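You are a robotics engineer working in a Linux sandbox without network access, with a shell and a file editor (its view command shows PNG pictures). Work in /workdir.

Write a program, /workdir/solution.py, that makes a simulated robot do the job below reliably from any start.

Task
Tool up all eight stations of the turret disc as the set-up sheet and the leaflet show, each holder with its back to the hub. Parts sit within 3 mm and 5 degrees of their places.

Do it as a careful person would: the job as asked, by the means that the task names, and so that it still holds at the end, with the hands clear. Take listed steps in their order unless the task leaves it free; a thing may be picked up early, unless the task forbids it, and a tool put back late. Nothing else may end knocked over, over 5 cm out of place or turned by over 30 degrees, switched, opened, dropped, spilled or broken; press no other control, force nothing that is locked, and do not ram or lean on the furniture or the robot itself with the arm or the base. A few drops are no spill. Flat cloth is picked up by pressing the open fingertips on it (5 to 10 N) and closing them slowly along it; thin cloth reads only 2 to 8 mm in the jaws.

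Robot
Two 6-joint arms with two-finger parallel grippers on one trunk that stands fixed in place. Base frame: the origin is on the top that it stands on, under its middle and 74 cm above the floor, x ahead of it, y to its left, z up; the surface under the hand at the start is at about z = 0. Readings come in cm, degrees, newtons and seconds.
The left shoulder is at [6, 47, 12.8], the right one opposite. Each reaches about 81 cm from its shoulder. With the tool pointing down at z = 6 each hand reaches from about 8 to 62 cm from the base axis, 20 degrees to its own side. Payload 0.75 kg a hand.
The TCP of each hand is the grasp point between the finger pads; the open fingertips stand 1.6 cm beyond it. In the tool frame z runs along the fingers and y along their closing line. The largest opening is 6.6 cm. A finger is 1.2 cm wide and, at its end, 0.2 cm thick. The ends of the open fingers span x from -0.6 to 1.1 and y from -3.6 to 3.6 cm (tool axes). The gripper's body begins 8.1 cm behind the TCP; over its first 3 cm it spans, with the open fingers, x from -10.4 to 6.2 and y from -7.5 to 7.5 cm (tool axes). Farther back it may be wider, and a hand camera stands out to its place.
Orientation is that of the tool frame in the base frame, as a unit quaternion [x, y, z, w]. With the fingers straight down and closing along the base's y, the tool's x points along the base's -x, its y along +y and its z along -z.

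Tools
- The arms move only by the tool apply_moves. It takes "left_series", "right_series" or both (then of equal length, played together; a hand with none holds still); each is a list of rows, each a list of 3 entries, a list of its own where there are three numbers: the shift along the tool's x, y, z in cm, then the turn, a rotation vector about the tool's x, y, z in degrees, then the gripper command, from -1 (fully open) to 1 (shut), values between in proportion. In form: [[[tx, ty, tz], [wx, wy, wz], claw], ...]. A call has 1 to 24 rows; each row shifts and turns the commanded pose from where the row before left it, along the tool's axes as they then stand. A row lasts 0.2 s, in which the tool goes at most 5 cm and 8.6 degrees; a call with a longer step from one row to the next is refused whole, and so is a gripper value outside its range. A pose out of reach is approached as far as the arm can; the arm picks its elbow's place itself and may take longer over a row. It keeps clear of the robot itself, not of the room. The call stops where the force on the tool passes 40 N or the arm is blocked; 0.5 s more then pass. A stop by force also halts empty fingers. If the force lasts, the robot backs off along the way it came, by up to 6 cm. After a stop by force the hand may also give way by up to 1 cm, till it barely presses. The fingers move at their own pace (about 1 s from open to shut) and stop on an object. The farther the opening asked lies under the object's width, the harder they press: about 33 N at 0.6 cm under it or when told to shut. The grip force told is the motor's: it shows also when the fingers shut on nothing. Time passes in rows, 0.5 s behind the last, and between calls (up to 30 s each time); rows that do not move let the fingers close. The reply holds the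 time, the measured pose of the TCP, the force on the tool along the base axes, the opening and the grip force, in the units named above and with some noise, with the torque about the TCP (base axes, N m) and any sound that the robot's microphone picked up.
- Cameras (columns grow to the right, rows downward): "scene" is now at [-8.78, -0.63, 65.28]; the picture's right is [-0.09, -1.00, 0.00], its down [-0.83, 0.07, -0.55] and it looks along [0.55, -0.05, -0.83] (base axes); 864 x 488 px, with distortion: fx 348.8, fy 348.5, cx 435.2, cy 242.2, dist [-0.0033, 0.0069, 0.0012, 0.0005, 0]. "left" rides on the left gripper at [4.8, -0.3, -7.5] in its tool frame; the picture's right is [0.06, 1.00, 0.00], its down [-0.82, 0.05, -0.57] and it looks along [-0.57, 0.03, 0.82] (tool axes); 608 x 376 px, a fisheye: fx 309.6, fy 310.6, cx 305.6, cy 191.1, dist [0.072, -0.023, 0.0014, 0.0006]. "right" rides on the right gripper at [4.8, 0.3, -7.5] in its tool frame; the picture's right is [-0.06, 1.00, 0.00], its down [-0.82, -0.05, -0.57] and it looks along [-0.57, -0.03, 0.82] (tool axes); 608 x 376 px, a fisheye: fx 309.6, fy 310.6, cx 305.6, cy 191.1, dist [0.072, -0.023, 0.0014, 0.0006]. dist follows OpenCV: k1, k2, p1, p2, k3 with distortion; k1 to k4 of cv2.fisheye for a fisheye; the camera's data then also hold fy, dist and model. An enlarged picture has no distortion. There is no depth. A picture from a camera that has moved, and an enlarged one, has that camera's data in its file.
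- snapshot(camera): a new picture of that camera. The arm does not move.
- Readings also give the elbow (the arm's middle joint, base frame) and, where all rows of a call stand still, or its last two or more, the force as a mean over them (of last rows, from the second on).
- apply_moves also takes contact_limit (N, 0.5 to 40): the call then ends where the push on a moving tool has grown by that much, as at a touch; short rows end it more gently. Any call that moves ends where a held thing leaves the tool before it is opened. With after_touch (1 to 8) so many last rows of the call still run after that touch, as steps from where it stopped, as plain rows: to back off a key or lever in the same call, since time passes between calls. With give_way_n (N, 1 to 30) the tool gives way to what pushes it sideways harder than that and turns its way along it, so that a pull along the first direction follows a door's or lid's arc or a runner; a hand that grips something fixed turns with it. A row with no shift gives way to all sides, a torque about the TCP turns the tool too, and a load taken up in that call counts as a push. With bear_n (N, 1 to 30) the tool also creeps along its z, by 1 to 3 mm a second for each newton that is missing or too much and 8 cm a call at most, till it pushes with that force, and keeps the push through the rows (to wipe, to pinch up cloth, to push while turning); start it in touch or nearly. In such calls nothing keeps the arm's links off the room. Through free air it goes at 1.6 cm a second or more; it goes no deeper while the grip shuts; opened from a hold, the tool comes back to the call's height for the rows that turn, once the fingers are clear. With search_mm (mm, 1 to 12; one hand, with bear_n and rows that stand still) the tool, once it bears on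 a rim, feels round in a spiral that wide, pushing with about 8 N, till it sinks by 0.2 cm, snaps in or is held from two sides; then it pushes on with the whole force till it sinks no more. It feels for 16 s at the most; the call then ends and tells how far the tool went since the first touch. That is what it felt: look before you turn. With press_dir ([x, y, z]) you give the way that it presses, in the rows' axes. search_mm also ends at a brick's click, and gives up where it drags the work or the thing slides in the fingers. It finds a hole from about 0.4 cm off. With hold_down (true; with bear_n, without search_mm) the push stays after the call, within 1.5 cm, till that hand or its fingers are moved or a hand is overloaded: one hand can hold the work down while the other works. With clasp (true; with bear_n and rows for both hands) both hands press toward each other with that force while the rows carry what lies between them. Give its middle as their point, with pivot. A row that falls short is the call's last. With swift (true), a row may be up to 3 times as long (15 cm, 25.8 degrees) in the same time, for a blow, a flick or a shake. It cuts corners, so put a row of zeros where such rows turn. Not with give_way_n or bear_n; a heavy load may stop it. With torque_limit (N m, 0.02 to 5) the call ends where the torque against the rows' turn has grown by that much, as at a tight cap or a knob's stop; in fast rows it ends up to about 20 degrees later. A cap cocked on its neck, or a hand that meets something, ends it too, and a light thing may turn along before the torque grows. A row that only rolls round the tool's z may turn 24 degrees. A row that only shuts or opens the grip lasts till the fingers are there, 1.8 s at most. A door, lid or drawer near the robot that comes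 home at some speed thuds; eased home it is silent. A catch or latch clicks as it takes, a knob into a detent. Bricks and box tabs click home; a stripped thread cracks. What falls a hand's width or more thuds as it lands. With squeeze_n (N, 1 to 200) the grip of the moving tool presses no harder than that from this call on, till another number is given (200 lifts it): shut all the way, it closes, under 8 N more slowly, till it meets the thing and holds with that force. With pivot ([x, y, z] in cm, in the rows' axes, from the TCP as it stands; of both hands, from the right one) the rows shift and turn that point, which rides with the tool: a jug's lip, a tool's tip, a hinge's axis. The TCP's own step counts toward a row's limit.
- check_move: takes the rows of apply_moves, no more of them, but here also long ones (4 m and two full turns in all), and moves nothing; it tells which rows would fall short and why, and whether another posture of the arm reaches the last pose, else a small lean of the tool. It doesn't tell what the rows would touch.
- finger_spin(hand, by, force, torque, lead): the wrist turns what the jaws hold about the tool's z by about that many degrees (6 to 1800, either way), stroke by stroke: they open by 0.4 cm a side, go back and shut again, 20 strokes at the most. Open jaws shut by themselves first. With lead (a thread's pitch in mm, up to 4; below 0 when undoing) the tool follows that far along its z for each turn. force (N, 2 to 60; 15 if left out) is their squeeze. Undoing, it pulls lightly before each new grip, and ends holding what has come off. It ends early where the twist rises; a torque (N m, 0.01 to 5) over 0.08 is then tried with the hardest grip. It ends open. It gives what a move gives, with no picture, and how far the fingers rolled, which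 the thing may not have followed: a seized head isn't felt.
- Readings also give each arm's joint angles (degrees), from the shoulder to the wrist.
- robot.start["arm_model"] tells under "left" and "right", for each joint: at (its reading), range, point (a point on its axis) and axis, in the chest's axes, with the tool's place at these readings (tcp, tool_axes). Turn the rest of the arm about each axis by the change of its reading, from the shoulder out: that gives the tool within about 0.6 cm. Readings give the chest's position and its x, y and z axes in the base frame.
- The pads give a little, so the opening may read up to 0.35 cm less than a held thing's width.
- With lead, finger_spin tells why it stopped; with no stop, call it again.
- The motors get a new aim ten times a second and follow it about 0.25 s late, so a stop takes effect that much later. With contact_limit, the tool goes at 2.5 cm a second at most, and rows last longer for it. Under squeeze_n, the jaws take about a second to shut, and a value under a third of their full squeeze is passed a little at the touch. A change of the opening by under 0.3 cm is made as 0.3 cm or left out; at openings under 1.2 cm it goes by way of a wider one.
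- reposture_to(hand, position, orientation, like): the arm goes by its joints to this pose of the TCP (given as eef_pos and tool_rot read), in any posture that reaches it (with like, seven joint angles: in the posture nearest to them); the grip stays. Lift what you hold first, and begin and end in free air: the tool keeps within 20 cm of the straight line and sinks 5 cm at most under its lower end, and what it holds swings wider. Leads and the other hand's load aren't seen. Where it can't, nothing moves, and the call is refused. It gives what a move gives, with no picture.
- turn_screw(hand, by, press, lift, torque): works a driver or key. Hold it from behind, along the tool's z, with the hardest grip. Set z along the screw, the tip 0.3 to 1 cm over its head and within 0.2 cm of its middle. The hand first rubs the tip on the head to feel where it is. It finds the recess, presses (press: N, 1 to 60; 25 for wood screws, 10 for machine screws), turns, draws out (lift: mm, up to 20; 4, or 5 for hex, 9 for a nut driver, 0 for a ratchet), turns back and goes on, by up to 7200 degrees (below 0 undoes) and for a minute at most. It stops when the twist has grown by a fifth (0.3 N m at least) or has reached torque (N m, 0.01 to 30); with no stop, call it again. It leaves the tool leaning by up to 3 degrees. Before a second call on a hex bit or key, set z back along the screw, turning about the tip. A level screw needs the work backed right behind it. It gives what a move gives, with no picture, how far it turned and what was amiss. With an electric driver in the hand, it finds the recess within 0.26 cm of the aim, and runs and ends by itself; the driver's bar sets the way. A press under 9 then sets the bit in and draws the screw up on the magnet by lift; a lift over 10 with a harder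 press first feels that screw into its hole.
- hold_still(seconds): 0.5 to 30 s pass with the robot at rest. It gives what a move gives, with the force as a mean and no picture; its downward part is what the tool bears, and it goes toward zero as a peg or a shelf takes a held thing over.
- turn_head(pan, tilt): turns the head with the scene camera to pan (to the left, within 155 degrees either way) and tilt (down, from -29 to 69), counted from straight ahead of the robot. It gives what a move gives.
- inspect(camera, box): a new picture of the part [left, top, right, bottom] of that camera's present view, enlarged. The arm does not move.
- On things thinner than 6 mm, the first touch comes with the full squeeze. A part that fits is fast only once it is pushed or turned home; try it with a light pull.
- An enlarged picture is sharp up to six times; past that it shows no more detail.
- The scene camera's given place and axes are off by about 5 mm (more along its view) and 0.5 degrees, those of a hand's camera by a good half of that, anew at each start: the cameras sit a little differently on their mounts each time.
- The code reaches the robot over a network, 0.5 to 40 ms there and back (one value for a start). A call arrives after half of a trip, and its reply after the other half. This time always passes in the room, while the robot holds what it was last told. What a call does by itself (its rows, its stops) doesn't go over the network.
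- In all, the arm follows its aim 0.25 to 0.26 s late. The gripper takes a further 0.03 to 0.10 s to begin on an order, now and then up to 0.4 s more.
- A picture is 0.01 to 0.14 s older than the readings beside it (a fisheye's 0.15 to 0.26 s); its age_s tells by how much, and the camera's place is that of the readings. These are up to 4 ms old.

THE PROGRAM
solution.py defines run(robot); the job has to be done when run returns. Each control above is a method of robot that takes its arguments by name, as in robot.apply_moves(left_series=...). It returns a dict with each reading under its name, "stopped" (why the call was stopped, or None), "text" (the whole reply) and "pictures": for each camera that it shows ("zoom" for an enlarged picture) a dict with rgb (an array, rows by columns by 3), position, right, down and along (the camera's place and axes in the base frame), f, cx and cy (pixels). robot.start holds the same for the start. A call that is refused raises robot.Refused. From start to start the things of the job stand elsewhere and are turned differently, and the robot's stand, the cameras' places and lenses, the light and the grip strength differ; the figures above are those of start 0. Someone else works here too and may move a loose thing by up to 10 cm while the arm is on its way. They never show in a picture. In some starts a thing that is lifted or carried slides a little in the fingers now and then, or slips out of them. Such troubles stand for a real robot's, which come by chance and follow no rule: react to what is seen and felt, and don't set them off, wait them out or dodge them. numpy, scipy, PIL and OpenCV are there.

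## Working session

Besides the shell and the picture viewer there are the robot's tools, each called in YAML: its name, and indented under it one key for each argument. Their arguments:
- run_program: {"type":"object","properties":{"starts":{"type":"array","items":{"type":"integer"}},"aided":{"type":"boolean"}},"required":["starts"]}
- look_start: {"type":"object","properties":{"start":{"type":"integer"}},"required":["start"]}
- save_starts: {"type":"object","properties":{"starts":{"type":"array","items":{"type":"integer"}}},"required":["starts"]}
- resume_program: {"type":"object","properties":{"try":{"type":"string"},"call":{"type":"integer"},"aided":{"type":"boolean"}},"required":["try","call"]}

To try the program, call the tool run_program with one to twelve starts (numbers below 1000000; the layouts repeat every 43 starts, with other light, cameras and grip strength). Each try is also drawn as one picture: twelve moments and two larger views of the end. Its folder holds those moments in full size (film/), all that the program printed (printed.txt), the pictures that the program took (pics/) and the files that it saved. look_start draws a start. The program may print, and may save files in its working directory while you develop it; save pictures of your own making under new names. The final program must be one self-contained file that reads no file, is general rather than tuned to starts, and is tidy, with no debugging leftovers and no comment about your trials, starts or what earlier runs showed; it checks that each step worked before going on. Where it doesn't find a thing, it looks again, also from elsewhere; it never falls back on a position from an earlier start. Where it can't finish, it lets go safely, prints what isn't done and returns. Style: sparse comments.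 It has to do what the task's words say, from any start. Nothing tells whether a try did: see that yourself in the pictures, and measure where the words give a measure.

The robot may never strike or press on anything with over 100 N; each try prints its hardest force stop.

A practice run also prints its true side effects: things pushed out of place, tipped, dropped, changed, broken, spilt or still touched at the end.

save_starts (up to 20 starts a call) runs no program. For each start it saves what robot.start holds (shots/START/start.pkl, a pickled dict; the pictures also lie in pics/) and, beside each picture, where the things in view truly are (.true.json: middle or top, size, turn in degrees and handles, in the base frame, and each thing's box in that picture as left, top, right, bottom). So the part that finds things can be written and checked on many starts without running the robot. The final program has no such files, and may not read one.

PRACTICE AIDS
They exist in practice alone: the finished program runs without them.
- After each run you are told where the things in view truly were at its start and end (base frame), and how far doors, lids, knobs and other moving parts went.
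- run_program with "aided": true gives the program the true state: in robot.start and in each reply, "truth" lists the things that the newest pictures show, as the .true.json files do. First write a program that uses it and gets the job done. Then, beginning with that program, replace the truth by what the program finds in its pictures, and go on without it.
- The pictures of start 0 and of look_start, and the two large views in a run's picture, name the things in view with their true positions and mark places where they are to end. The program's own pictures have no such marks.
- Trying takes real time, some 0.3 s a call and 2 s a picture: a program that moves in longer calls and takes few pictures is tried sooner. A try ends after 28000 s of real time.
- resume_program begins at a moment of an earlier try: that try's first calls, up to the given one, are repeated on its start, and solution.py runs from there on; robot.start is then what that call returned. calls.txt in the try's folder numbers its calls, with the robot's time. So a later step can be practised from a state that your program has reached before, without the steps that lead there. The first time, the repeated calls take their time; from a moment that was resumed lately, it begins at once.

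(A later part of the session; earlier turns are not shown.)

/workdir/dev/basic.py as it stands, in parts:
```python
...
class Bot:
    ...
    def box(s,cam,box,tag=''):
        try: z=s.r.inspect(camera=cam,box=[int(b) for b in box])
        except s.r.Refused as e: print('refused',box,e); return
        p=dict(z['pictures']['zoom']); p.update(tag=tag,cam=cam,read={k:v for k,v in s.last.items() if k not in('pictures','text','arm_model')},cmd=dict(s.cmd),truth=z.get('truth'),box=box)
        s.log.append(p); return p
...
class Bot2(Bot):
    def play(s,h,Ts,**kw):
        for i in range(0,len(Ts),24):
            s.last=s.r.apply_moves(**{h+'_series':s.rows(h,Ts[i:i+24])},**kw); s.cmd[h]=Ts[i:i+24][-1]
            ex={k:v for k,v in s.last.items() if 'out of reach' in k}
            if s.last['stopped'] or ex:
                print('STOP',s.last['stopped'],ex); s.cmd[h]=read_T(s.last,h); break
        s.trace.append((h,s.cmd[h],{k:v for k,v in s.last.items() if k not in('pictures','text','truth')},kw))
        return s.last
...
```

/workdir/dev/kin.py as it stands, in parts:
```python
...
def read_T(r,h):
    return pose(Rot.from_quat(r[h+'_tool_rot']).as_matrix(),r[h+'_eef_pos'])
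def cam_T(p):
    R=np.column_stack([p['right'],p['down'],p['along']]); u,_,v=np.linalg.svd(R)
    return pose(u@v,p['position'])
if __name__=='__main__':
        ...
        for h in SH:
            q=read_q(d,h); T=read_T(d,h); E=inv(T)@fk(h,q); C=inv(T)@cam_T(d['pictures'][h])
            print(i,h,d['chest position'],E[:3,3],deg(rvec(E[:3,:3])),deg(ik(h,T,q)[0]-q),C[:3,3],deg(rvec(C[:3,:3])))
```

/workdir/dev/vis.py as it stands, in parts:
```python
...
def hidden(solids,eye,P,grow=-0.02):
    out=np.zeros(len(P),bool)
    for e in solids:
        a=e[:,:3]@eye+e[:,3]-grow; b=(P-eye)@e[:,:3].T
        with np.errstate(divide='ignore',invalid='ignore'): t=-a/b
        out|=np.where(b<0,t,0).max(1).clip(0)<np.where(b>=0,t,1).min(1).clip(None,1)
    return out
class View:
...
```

View /workdir/tmp/a.png

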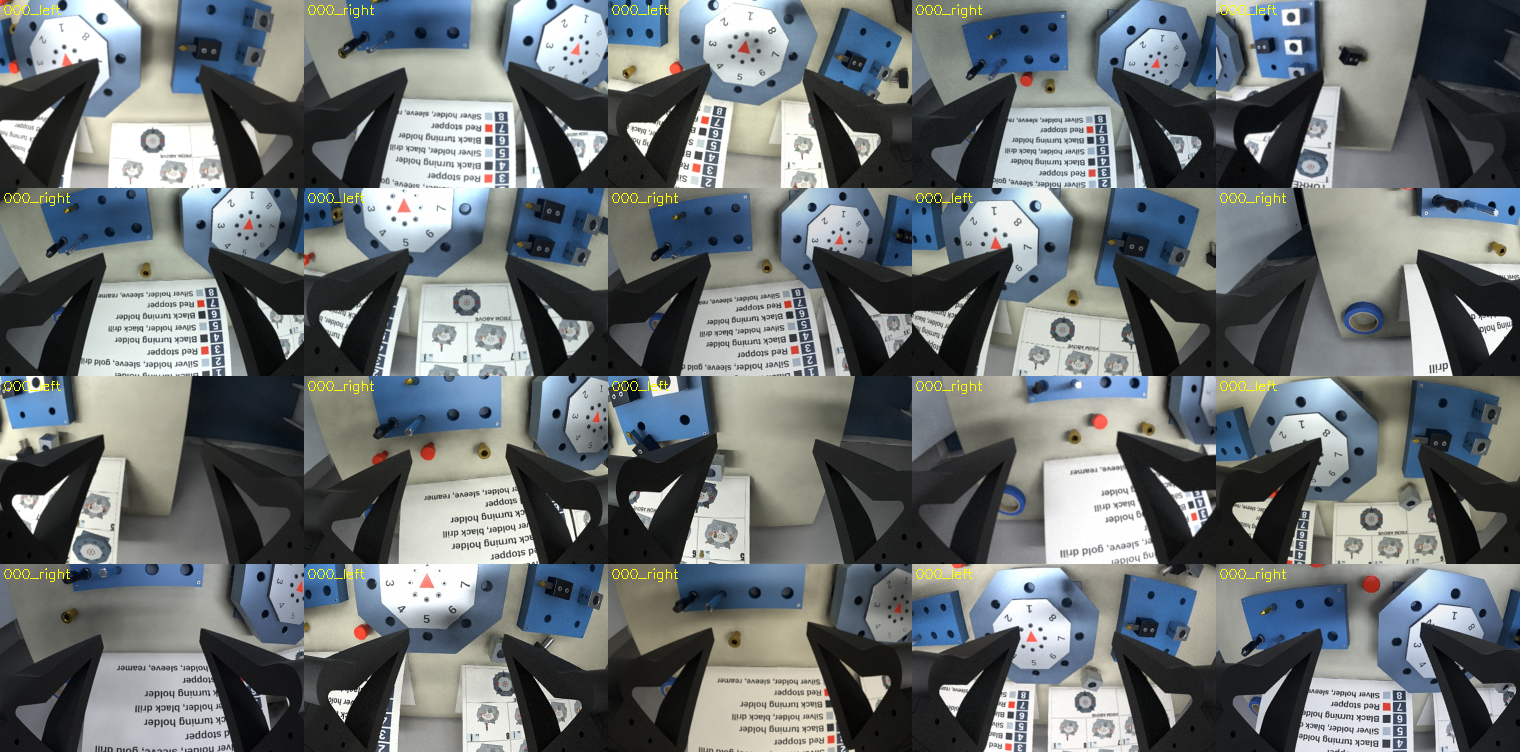

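```bash
mkdir -p /workdir/src; cd /workdir/src; cat > a_geometry.py <<'E'
"""Tools up the turret disc. Lengths are in cm and angles in radians, unless a name says degrees."""
import functools
import itertools

import cv2
import numpy as np
from scipy.optimize import least_squares
from scipy.spatial import ConvexHull
from scipy.spatial.transform import Rotation

rad, deg, norm = np.radians, np.degrees, np.linalg.norm
X, Y, Z = np.eye(3)


class Trouble(Exception):
    """A step did not go as planned."""


# ---------------------------------------------------------------- poses

def pose(R=np.eye(3), p=(0, 0, 0)):
    R, p = np.asarray(R), np.asarray(p, float)
    T = np.zeros(np.broadcast_shapes(R.shape[:-2], p.shape[:-1]) + (4, 4))
    T[..., :3, :3], T[..., :3, 3], T[..., 3, 3] = R, p, 1
    return T


def shift(p):
    return pose(p=p)


def inv(T):
    R = T[..., :3, :3].swapaxes(-1, -2)
    return pose(R, -(R @ T[..., :3, 3:])[..., 0])


def move(T, P):
    P = np.asarray(P, float)
    if P.ndim == 1:
        return T[..., :3, :3] @ P + T[..., :3, 3]
    return P @ T[..., :3, :3].swapaxes(-1, -2) + T[..., None, :3, 3]


def turn(axis, angle):
    angle = np.asarray(angle, float)
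    i, j = (axis + 1) % 3, (axis + 2) % 3
    R = np.zeros(angle.shape + (3, 3))
    R[..., axis, axis] = 1
    R[..., i, i] = R[..., j, j] = np.cos(angle)
    R[..., j, i] = np.sin(angle)
    R[..., i, j] = -R[..., j, i]
    return R


rx, ry, rz = (functools.partial(turn, axis) for axis in range(3))


def twist(d):
    d = np.asarray(d, float)
    return pose(Rotation.from_rotvec(d[..., 3:]).as_matrix(), d[..., :3])


def untwist(T):
    return np.concatenate([T[..., :3, 3], Rotation.from_matrix(T[..., :3, :3]).as_rotvec()], -1)


def flat(x, y, yaw):
    return pose(rz(yaw), [x, y, 0])


def yaw_of(T):
    return np.arctan2(T[1, 0], T[0, 0])


def unit(v):
    return v / (norm(v, axis=-1, keepdims=True) + 1e-12)


# ---------------------------------------------------------------- shapes

FAR = 3.0  # clearances are not told apart beyond this


def polygon(radius, sides, z):
    a = (np.arange(sides) + 0.5) * 2 * np.pi / sides
    return np.c_[radius * np.cos(a), radius * np.sin(a), np.full(sides, z)]


def rectangle(x0, x1, y0, y1, z):
    return np.array([[x0, y0, z], [x1, y0, z], [x1, y1, z], [x0, y1, z]], float)


def along(a, b, step):
    n = max(2, round(norm(b - a) / step))
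    return a + np.outer((np.arange(n) + 0.5) / n, b - a)


class Shape:
    """Convex solids, for clearance and occlusion, and the edges that a camera sees of them."""

    def __init__(self, step=0.25, skin_step=0.7):
        self.step, self.skin_step = step, skin_step
        self.hulls, self.corners, self.drums, self.marks = [], [], [], []
        self.skin = np.zeros((0, 3))

    def line(self, a, b):
        P = along(a, b, self.step)
        self.marks.append(np.c_[P, np.tile(unit(b - a), (len(P), 1)), P])

    def loop(self, P):
        for a, b in zip(P, np.roll(P, 1, 0)):
            self.line(a, b)

    def ring(self, centre, radius, axis=2, sunk=0.0):
        n = max(8, round(2 * np.pi * radius / self.step))
        a = 2 * np.pi * (np.arange(n)[:, None] + 0.5) / n
        u, v, w = np.roll(np.eye(3), -axis - 1, 0)
        P = centre + radius * (np.cos(a) * u + np.sin(a) * v)
        self.marks.append(np.c_[P - sunk * w, np.cos(a) * v - np.sin(a) * u, P])

    def loft(self, *sections, edges=True):
        self.corners.append(np.vstack(sections))
        planes = ConvexHull(self.corners[-1]).equations
        self.hulls.append(planes[np.unique(planes.round(4), axis=0, return_index=True)[1]])
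        ends = [(a, b) for P in (sections[0], sections[-1]) for a, b in zip(P, np.roll(P, 1, 0))]
        sides = [(a, b) for P, Q in zip(sections, sections[1:]) for a, b in zip(P, Q)]
        long = [along(a, b, self.skin_step) for a, b in ends + sides if norm(b - a) > 1.2 * self.skin_step]
        self.skin = np.vstack([self.skin, *sections, *long])
        for a, b in (ends + sides) * edges:
            self.line(a, b)

    def box(self, x0, x1, y0, y1, z0, z1, edges=True):
        self.loft(rectangle(x0, x1, y0, y1, z0), rectangle(x0, x1, y0, y1, z1), edges=edges)

    def drum(self, radius, z0, z1):
        self.loft(polygon(radius, 12, z0), polygon(radius, 12, z1), edges=False)
        self.drums.append((radius, z0, z1))
        self.ring(z0 * Z, radius)
        self.ring(z1 * Z, radius)

    def done(self):
        most = max(map(len, self.hulls))
        planes = np.stack([h[np.arange(most) % len(h)] for h in self.hulls], 1).astype(np.float32)
        self.normals, self.offsets = planes[..., :3], planes[..., 3:]
        low, high = self.skin.min(0), self.skin.max(0)
        self.mid, self.half = (low + high) / 2, (high - low) / 2
        self.radius = norm(self.skin - self.mid, axis=1).max()
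        self.marks = np.vstack(self.marks) if self.marks else np.zeros((0, 9))
        return self

    def edges(self, eye):
        """Rows of: a point, its edge's direction, and the point to test for being hidden."""
        rows = [self.marks]
        for radius, z0, z1 in self.drums:
            spread = np.arccos(min(1, radius / max(np.hypot(*eye[:2]), 1e-6)))
            for a in np.arctan2(eye[1], eye[0]) + np.array([-spread, spread]):
                foot = radius * np.array([np.cos(a), np.sin(a), 0])
                P = along(foot + z0 * Z, foot + z1 * Z, self.step)
                rows.append(np.c_[P, np.tile(Z, (len(P), 1)), P])
        return np.vstack(rows)

    def _over_planes(self, V):
        return (self.normals.reshape(-1, 3) @ V.T.astype(np.float32)).reshape(*self.normals.shape[:2], len(V))

    def distance(self, P, far=FAR):
        near = (np.abs(P - self.mid) < self.half + far).all(-1)
        d = np.full(near.shape, far)
        if near.any():
            d[near] = np.minimum((self._over_planes(P[near]) + self.offsets).max(0).min(0), far)
        return d

    def hides(self, eye, P, grow=-0.02):
        start = self._over_planes(eye[None]) + self.offsets - grow
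        rate = self._over_planes(P - eye)
        t = -start / np.where(np.abs(rate) < 1e-9, 1e-9, rate)
        enter = np.where(rate <= -1e-9, t, 0).max(0).clip(0)
        leave = np.where(rate > -1e-9, t, 1).min(0).clip(None, 1)
        return (enter < leave).any(0)


def clearance(a, poses, b, T):
    """How far shape a, at each of the poses, stays from shape b at T."""
    A = inv(T) @ poses
    gap = np.full(len(A), FAR)
    near = norm(np.maximum(np.abs(move(A, a.mid) - b.mid) - b.half, 0), axis=1) < a.radius + FAR
    if near.any():
        A = A[near]
        gap[near] = np.minimum(b.distance(move(A, a.skin)).min(1), a.distance(move(inv(A), b.skin)).min(1))
    return gap


class Thing:
    def __init__(self, shape, T):
        self.shape, self.T = shape, T


def block(*bounds):
    s = Shape(skin_step=3)
    s.box(*bounds, edges=False)
    return s.done()
E
cat > b_models.py <<'E'


# ---------------------------------------------------------------- the work place

DISC_TOP, HUB_TOP, RACK_TOP, STATION_RADIUS = 7.0, 7.86, 3.59, 9.41
TRIANGLE = np.array([[-1.58, 0, HUB_TOP + 0.02], [0.78, 1.18, HUB_TOP + 0.02], [0.78, -1.18, HUB_TOP + 0.02]])
HOLDER_HOLES = [(x, y, 0.95) for x in (-7, 0, 7) for y in (-4, 5.5)]
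TOOL_HOLES = [(-3.5, 9, 0.97), (-3.5, 3, 0.97), (3.5, 9, 1.17), (3.5, 3, 1.17)]
DRILL_HOLES = [(-3.5, -3), (3.5, -3), (3.5, -9)]


def station(number):
    """A part's frame at that station, in the disc's frame, whose -x points to station 1."""
    R = rz(np.pi + (number - 1) * np.pi / 4)
    return pose(R, R[:, 0] * STATION_RADIUS + DISC_TOP * Z)


def disc_shape():
    s = Shape(0.6, 1.0)
    for apothem, z0, z1 in ((12.78, 2.95, DISC_TOP), (7.465, DISC_TOP, HUB_TOP)):
        s.loft(*(polygon(apothem / np.cos(np.pi / 8), 8, z) for z in (z0, z1)))
    s.box(-9.93, 9.93, -9.93, 9.93, 0, 1.0)
    s.box(-3, 3, -12.7, 12.7, 0, 2.95, edges=False)
    s.step = 0.4
    for k in range(8):
        s.ring(station(k)[:3, 3], 0.96)
        s.ring(station(k)[:3, 0] * 2.6 + 7.93 * Z, 0.45)
    return s.done()


def rack_shape(half_x, half_y, holes):
    s = Shape(0.6, 1.0)
    s.box(-half_x, half_x, -half_y, half_y, 0, RACK_TOP)
    s.step = 0.3
    for x, y, radius in holes:
        s.ring(np.array([x, y, RACK_TOP]), radius)
    return s.done()


def stand_shape():
    s = Shape(1.0, 2.0)
    foot, ridge = rectangle(-9.65, 9.65, -21, 21, 0), rectangle(-0.1, 0.1, -21, 21, 26.5)
    s.loft(foot, ridge, edges=False)
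    s.loop(np.array([foot[0], foot[3], ridge[3], ridge[0]]))
    return s.done()


def post_shape(*tiers):
    s = Shape(skin_step=2.5)
    for radius, z0, z1 in tiers:
        s.loft(polygon(radius, 8, z0), polygon(radius, 8, z1), edges=False)
    return s.done()


@functools.lru_cache(None)
def _gripper_shape(gap):
    s = Shape(skin_step=0.9)
    finger = [(1.6, -0.58, 0.58, 0.22), (-1, -1.4, 1.4, 1.3), (-3.2, -2.1, 2.2, 2.2), (-5.3, -2.7, 3, 2.6),
              (-8.1, -2.3, 2.3, 2.9)]
    for side in (1, -1):
        s.loft(*(rectangle(x0, x1, side * gap / 2, side * (gap / 2 + t), z) for z, x0, x1, t in finger), edges=False)
    s.skin_step = 1.6
    for bounds in ((-3.3, 3.3, -7.6, 7.6, -11.3, -8), (2.5, 6.3, -1.3, 1.3, -9.6, -7.2),
                   (-10.5, -2, -2.5, 2.5, -15, -9.5), (-3.3, 3.3, -3.3, 3.3, -22, -11.3)):
        s.box(*bounds, edges=False)
    return s.done()


def gripper_shape(gap):
    return _gripper_shape(round(gap * 5) / 5)


DISC = disc_shape()
HOLDER_RACK = rack_shape(10.5, 9.5, HOLDER_HOLES)
TOOL_RACK = rack_shape(6.5, 12, TOOL_HOLES)
STAND = stand_shape()
HEAD_POST = post_shape((6, 0, 3), (3.5, 3, 60))
ARM_BASE = post_shape((11.5, 0, 2), (7.5, 2, 16))
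LINK = block(-1, 31, -3.5, 3.5, -3.5, 3.5)


# ---------------------------------------------------------------- the parts
# A part's frame lies on its axis where it sits on its seat, with z up and x to its front.

def black_holder_shape():
    s = Shape()
    s.box(-1.78, 2.58, -1.78, 1.78, 0.02, 2.98)
    s.box(2.58, 5.22, -0.585, 0.585, 1.13, 2.32)
    s.loft(*(np.array([[4.45, 0, z], [5.05, 0.49, z], [5.83, 0, z], [5.05, -0.49, z]]) for z in (2.32, 2.66)))
    s.drum(0.8, -2.86, 0)
    for x in (-0.435, 1.374):
        s.ring(np.array([x, 0, 3.16]), 0.43)
    return s.done()


BORE_X, BORE_Z, SET_SCREWS = 0.3, 3.6, np.array([[2.73, 0, 1.34], [2.73, 0, 2.63]])


def silver_holder_shape():
    s = Shape()
    s.box(-1.79, 2.59, -1.79, 1.79, 0.01, BORE_Z)
    s.drum(0.8, -2.86, 0)
    s.ring(np.array([BORE_X, 0, BORE_Z]), 1.15)
    s.ring(np.array([BORE_X, 0, BORE_Z]), 1.03, sunk=0.1)
    for centre in SET_SCREWS:
        s.ring(centre, 0.35, axis=0)
    return s.done()


def stopper_shape():
    s = Shape()
    s.drum(1.5, 0.05, 1.65)
    s.ring(1.8 * Z, 1.3)
    s.drum(0.8, -2.86, 0.05)
    return s.done()


SLEEVE_TOP = 1.2


def sleeve_shape():
    s = Shape(0.2)
    s.drum(1.35, 0.02, SLEEVE_TOP)
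    s.drum(0.99, -2.5, 0.02)
    s.ring(SLEEVE_TOP * Z, 0.74)
    s.ring(SLEEVE_TOP * Z, 0.626, sunk=0.13)
    return s.done()
E
cat > c_arm.py <<'E'


# ---------------------------------------------------------------- the arms

UPPER_ARM, FOREARM, HAND = np.array([5.955, 0, 30.0]), 30.0, 19.97
MAX_GAP = 6.6
TOOL_IN_WRIST = ry(np.pi / 2)


def chain(q):
    """The elbow, the wrist, the forearm's axes and the tool's pose, from the shoulder."""
    upper = rz(q[..., 0]) @ ry(q[..., 1])
    elbow = upper @ UPPER_ARM
    fore = upper @ ry(q[..., 2] - np.pi / 2)
    wrist = elbow + FOREARM * fore[..., 0]
    R = fore @ rx(q[..., 3]) @ ry(q[..., 4]) @ rx(q[..., 5]) @ TOOL_IN_WRIST
    return elbow, wrist, fore, pose(R, wrist + HAND * R[..., 2])


def joints_for(T):
    """The inverse of chain, with the elbow up and the wrist bent; NaN where out of reach."""
    w = T[..., :3, 3] - HAND * T[..., :3, 2]
    waist, r, z = np.arctan2(w[..., 1], w[..., 0]), np.hypot(w[..., 0], w[..., 1]), w[..., 2]
    upper, d = norm(UPPER_ARM), np.hypot(r, z)
    with np.errstate(invalid="ignore"):
        rise = np.arctan2(z, r) + np.arccos((upper ** 2 + d ** 2 - FOREARM ** 2) / (2 * upper * d))
    shoulder = np.arctan2(UPPER_ARM[2], UPPER_ARM[0]) - rise
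    pitch = -np.arctan2(z - upper * np.sin(rise), r - upper * np.cos(rise))
    M = (rz(waist) @ ry(pitch)).swapaxes(-1, -2) @ T[..., :3, :3] @ TOOL_IN_WRIST.T
    return np.stack([waist, shoulder, pitch - shoulder + np.pi / 2, np.arctan2(M[..., 1, 0], -M[..., 2, 0]),
                     np.arccos(M[..., 0, 0].clip(-1, 1)), np.arctan2(M[..., 0, 1], M[..., 0, 2])], -1)


def gravity(q):
    """The arm's weight as a torque on each joint, roughly in N m."""
    elbow, wrist, fore, T = chain(q)
    hand = wrist + 9 * T[..., :3, 2]
    bend = (fore @ rx(q[..., 3]))[..., 1]

    def torque(moment, axis):
        return 0.098 * (moment[..., 0] * axis[..., 1] - moment[..., 1] * axis[..., 0])

    none = np.zeros(q.shape[:-1])
    return np.stack([none, torque(0.96 * elbow + 0.4 * wrist + 0.9 * hand, fore[..., 1]),
                     torque(0.4 * wrist + 0.9 * hand - 1.3 * elbow, fore[..., 1]),
                     torque(0.9 * (hand - wrist), fore[..., 0]), torque(0.9 * (hand - wrist), bend), none], -1)


def camera_pose(picture):
    R = np.column_stack([picture["right"], picture["down"], picture["along"]])
    return pose(Rotation.from_matrix(R).as_matrix(), picture["position"])


def segment_distance(P, a, b):
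    d, P = (b - a)[:, None], P - a[:, None]
    t = ((P * d).sum(-1) / (d * d).sum(-1)).clip(0, 1)
    return norm(P - t[..., None] * d, axis=-1).min(1)


class Lag:
    """Learns how far each joint stays behind its command: by sag, and by friction against its last way."""

    def __init__(self):
        self.weights = rad([[0, 0, 0.17, 0], [0, -0.1, 0.25, 0.07], [0, -0.05, 0.25, 0.04],
                            [0, 0, 0.15, 0], [0, 0, 0.17, 0], [0, 0, 0.12, 0]])
        self.cov = np.tile(np.diag(rad([0.3, 0.1, 0.1, 0.04]) ** 2), (6, 1, 1))

    @staticmethod
    def terms(q, way):
        load = gravity(q)
        return np.stack([np.ones_like(load), load, way, way * np.abs(load)], -1)

    def __call__(self, q, way):
        return (self.terms(q, way) * self.weights).sum(-1)

    def learn(self, q, way, lag, travel):
        self.cov[:, 0, 0] += rad(0.03) ** 2 + rad(0.1) ** 2 * min(travel, 1)
        for j, terms in enumerate(self.terms(q, way)):
            miss = lag[j] - terms @ self.weights[j]
            spread = self.cov[j] @ terms
            total = terms @ spread + rad(0.1) ** 2 + miss ** 2 / 9
            self.weights[j] += spread * miss / total
            self.cov[j] -= np.outer(spread, spread) / total


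class Arm:
    # The error model: joint offsets, joint flex under load, the base's shift, the camera's shift and turn.
    ERROR_SPREAD = np.r_[rad([5] * 6), rad([0.01, 0.3, 0.5, 1, 1, 0.01]), [0.7] * 3, [0.35] * 3, rad([0.4] * 3)]

    def __init__(self, robot, name):
        self.robot, self.name, self.side = robot, name, 1 if name == "left" else -1
        self.shoulder = robot.start["chest position"] + np.array(robot.start["arm_model"][name]["point"][1])
        self.limits = rad([[-75.5, 62] if self.side > 0 else [-62, 75.5], [-80, 66], [24, 152],
                           [-165, 165], [14, 118], [-168, 168]])
        self.error, self.lag, self.way = np.zeros(21), Lag(), np.zeros(6)
        self.load, self.grip, self.claw = None, None, -1.0
        self.read(robot.start)
        self.aim = self.nominal(self.q)
        self.lens = {key: value for key, value in robot.start["pictures"][name].items() if key != "rgb"}
        self.size = np.array(robot.start["pictures"][name]["rgb"].shape[1::-1])
        self.mount = inv(self.aim) @ camera_pose(self.lens)

    def read(self, reply):
        R = Rotation.from_quat(reply[self.name + "_tool_rot"]).as_matrix()
        self.q = joints_for(pose(R, reply[self.name + "_eef_pos"] - self.shoulder))
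        self.gap = reply[self.name + "_finger_gap"]
        self.force = np.array(reply[self.name + "_wrist_force"])

    def nominal(self, q):
        return shift(self.shoulder) @ chain(q)[3]

    def tool(self, q=None, error=None):
        """Where the tool truly is at these joint readings."""
        q, e = self.q if q is None else q, self.error if error is None else error
        return shift(e[12:15]) @ self.nominal(q + e[:6] + e[6:12] * gravity(q))

    def camera(self, q=None, error=None):
        return self.tool(q, error) @ twist((self.error if error is None else error)[15:]) @ self.mount

    def solve(self, T):
        """The joint readings that truly put the tool at T; NaN where it can't get there."""
        q = joints_for(shift(-self.shoulder - self.error[12:15]) @ T) - self.error[:6]
        q = q - self.error[6:12] * gravity(q)
        q = (q + np.pi) % (2 * np.pi) - np.pi
        return np.where(((q > self.limits[:, 0]) & (q < self.limits[:, 1])).all(-1, keepdims=True), q, np.nan)

    def bodies(self, q=None, gap=None):
        """The gripper and the two links, as things."""
        q = self.q if q is None else q
        elbow, wrist, fore, _ = chain(q)
        upper = np.column_stack([unit(elbow), fore[:, 1], np.cross(unit(elbow), fore[:, 1])])
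        return [Thing(gripper_shape(self.gap if gap is None else gap), self.tool(q)),
                Thing(LINK, pose(upper, self.shoulder)), Thing(LINK, pose(fore, self.shoulder + elbow))]

    def clearance(self, q, things, gap, load=None):
        """The room left at each posture: to the things, the table and the arm itself. load: (shape, its grip)."""
        T, hand = self.tool(q), gripper_shape(gap)
        elbow, wrist, _, nominal = chain(q)
        room = np.full(len(q), FAR)
        for shape, poses in [(hand, T)] + ([(load[0], T @ inv(load[1]))] if load else []):
            room = np.minimum(room, (poses[:, 2, :3] @ shape.skin.T).min(1) + poses[:, 2, 3])
            for thing in things:
                room = np.minimum(room, clearance(shape, poses, thing.shape, thing.T))
        t = np.linspace(0, 1, 7)[:, None]
        links = self.shoulder + np.concatenate([(elbow[:, None] * t)[:, 4:], (elbow + 0)[:, None] * (1 - t)
                                                + wrist[:, None] * t], 1)
        for thing in things:
            if move(thing.T, thing.shape.mid)[2] + thing.shape.radius > 12:
                room = np.minimum(room, thing.shape.distance(move(inv(thing.T), links), FAR + 4).min(1) - 4)
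        P = move(nominal, hand.skin[hand.skin[:, 2] > -15.1][::3])
        own = np.min([np.maximum(np.hypot(P[..., 0], P[..., 1]) - 10.3, P[..., 2] - 4).min(1),
                      segment_distance(P, 0 * elbow, elbow) - 6.5,
                      segment_distance(P, elbow, wrist + 0.15 * (elbow - wrist)) - 3], 0)
        return np.where(own > 0, room, np.minimum(room, own))

    def rows(self, aims):
        steps = untwist(inv(np.concatenate([self.aim[None], aims[:-1]])) @ aims)
        return [[d[:3].tolist(), deg(d[3:]).tolist(), self.claw] for d in steps]

    def allowed(self, path):
        """Asks the robot whether it can follow this path."""
        path = self.paced([self.q, *path], 3.5)
        path = path[np.linspace(0, len(path) - 1, min(24, len(path))).astype(int)]
        try:
            reply = self.robot.check_move(**{self.name + "_series": self.rows(self.nominal(path))})
        except self.robot.Refused:
            return True
        dbg("   check_move:", reply["text"][:150]) if "fall short" in reply["text"] else 0
        return "fall short" not in reply["text"]

    def paced(self, path, speed):
        """One posture a row along the path, at up to that many cm a row, easing in and out."""
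        path = np.array(path)
        dense = np.vstack([path[:1]] + [np.linspace(a, b, int(np.abs(b - a).max() / 0.03) + 2)[1:]
                                        for a, b in zip(path, path[1:])])
        T = self.nominal(dense)
        d = untwist(inv(T[:-1]) @ T[1:])
        done = np.r_[0, np.cumsum(np.maximum(norm(d[:, :3], axis=1) / speed, norm(d[:, 3:], axis=1) / rad(7)) + 1e-9)]
        count = int(done[-1] + min(done[-1], 2.3)) + 1
        ease = np.minimum(np.minimum(np.arange(count), np.arange(count)[::-1]) * 0.35 + 0.25, 1)
        at = np.cumsum(ease) / ease.sum() * done[-1]
        return np.stack([np.interp(at, done, joint) for joint in dense.T], 1)

    def send(self, aims):
        for first in range(0, len(aims), 24):
            batch = aims[first:first + 24]
            reply = self.robot.apply_moves(**{self.name + "_series": self.rows(batch)})
            self.read(reply)
            self.aim = batch[-1]
            short = [key for key in reply if "out of reach" in key]
            if reply["stopped"] or short:
                self.aim, self.way = self.nominal(self.q), np.zeros(6)
                raise Trouble(f"the {self.name} arm stopped: {reply['stopped'] or reply[short[0]]}")

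    def follow(self, path, speed=3.5, free=True):
        """Goes through these postures, commanding beyond each by the lag that is to be expected."""
        start, path = self.q, self.paced([self.q, *path], speed)
        ways, turned = [], start
        for q in path:
            moved = np.abs(q - turned) > rad(0.04)
            self.way, turned = np.where(moved, np.sign(q - turned), self.way), np.where(moved, q, turned)
            ways.append(self.way)
        commands = path + self.lag(path, np.array(ways))
        aims = [self.aim]
        for T in self.nominal(commands):
            d = untwist(inv(aims[-1]) @ T)
            parts = int(max(norm(d[:3]) / 4.9, norm(d[3:]) / rad(8.5))) + 1
            aims += [aims[-1] @ twist(d * k / parts) for k in range(1, parts + 1)]
        self.send(np.array(aims[1:] + aims[-1:]))
        dbg.data("follow", self.name, start, path[-1], commands[-1], self.way, self.q, self.force, free)
        if free:
            self.lag.learn(self.q, self.way, commands[-1] - self.q, np.abs(self.q - start).sum())

    def line(self, T, speed=1.0, free=True):
        A = self.tool()
        d = untwist(inv(A) @ T)
        q = self.solve(A @ twist(np.linspace(0, 1, int(norm(d[:3])) + 2)[1:, None] * d))
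        if np.isnan(q[-1, 0]) or np.abs(q[-1] - self.q).max() > 1.5:
            raise Trouble(f"the {self.name} arm can't go on in a straight line")
        self.follow(q[~np.isnan(q[:, 0])], speed, free)

    def settle(self, T, point, within):
        """Corrects the tool's pose until this point of the tool is that near to where it should be."""
        for _ in range(5):
            if norm(move(self.tool(), point) - move(T, point)) < within:
                break
            self.line(T)

    def relax(self):
        self.way = np.zeros(6)
        self.follow([self.q], free=False)

    def jaws(self, gap):
        self.claw = float(np.clip(1 - 2 * gap / MAX_GAP, -1, 1))
        self.send(self.aim[None])

    def sync(self):
        """Commands the present pose outright, so that the rows count from a known pose."""
        T = self.nominal(self.q)
        try:
            self.read(self.robot.reposture_to(hand=self.name, position=T[:3, 3].tolist(),
                                              orientation=Rotation.from_matrix(T[:3, :3]).as_quat().tolist()))
            self.aim = T
        except self.robot.Refused:
            pass

    def look(self, target, radius):
        """An enlarged picture of the ball of that radius round the target."""
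        p = move(inv(self.camera()), target)
        angle, k = np.arctan2(np.hypot(*p[:2]), p[2]), self.lens["dist"]
        bent = angle * (1 + sum(k[i] * angle ** (2 * i + 2) for i in range(4)))
        centre = self.lens["f"] * bent * unit(p[:2]) + [self.lens["cx"], self.lens["cy"]]
        centre = centre.clip(20, self.size - 20)
        half = np.minimum(self.lens["f"] * np.arctan(radius / norm(p)), np.minimum(centre, self.size - centre))
        box = np.r_[centre - half, centre + half].astype(int).tolist()
        picture = self.robot.inspect(camera=self.name, box=box)["pictures"]["zoom"]
        q = joints_for(shift(-self.shoulder) @ camera_pose(picture) @ inv(self.mount))
        return View(picture, self, q)
E
```

```text
(no output)
```

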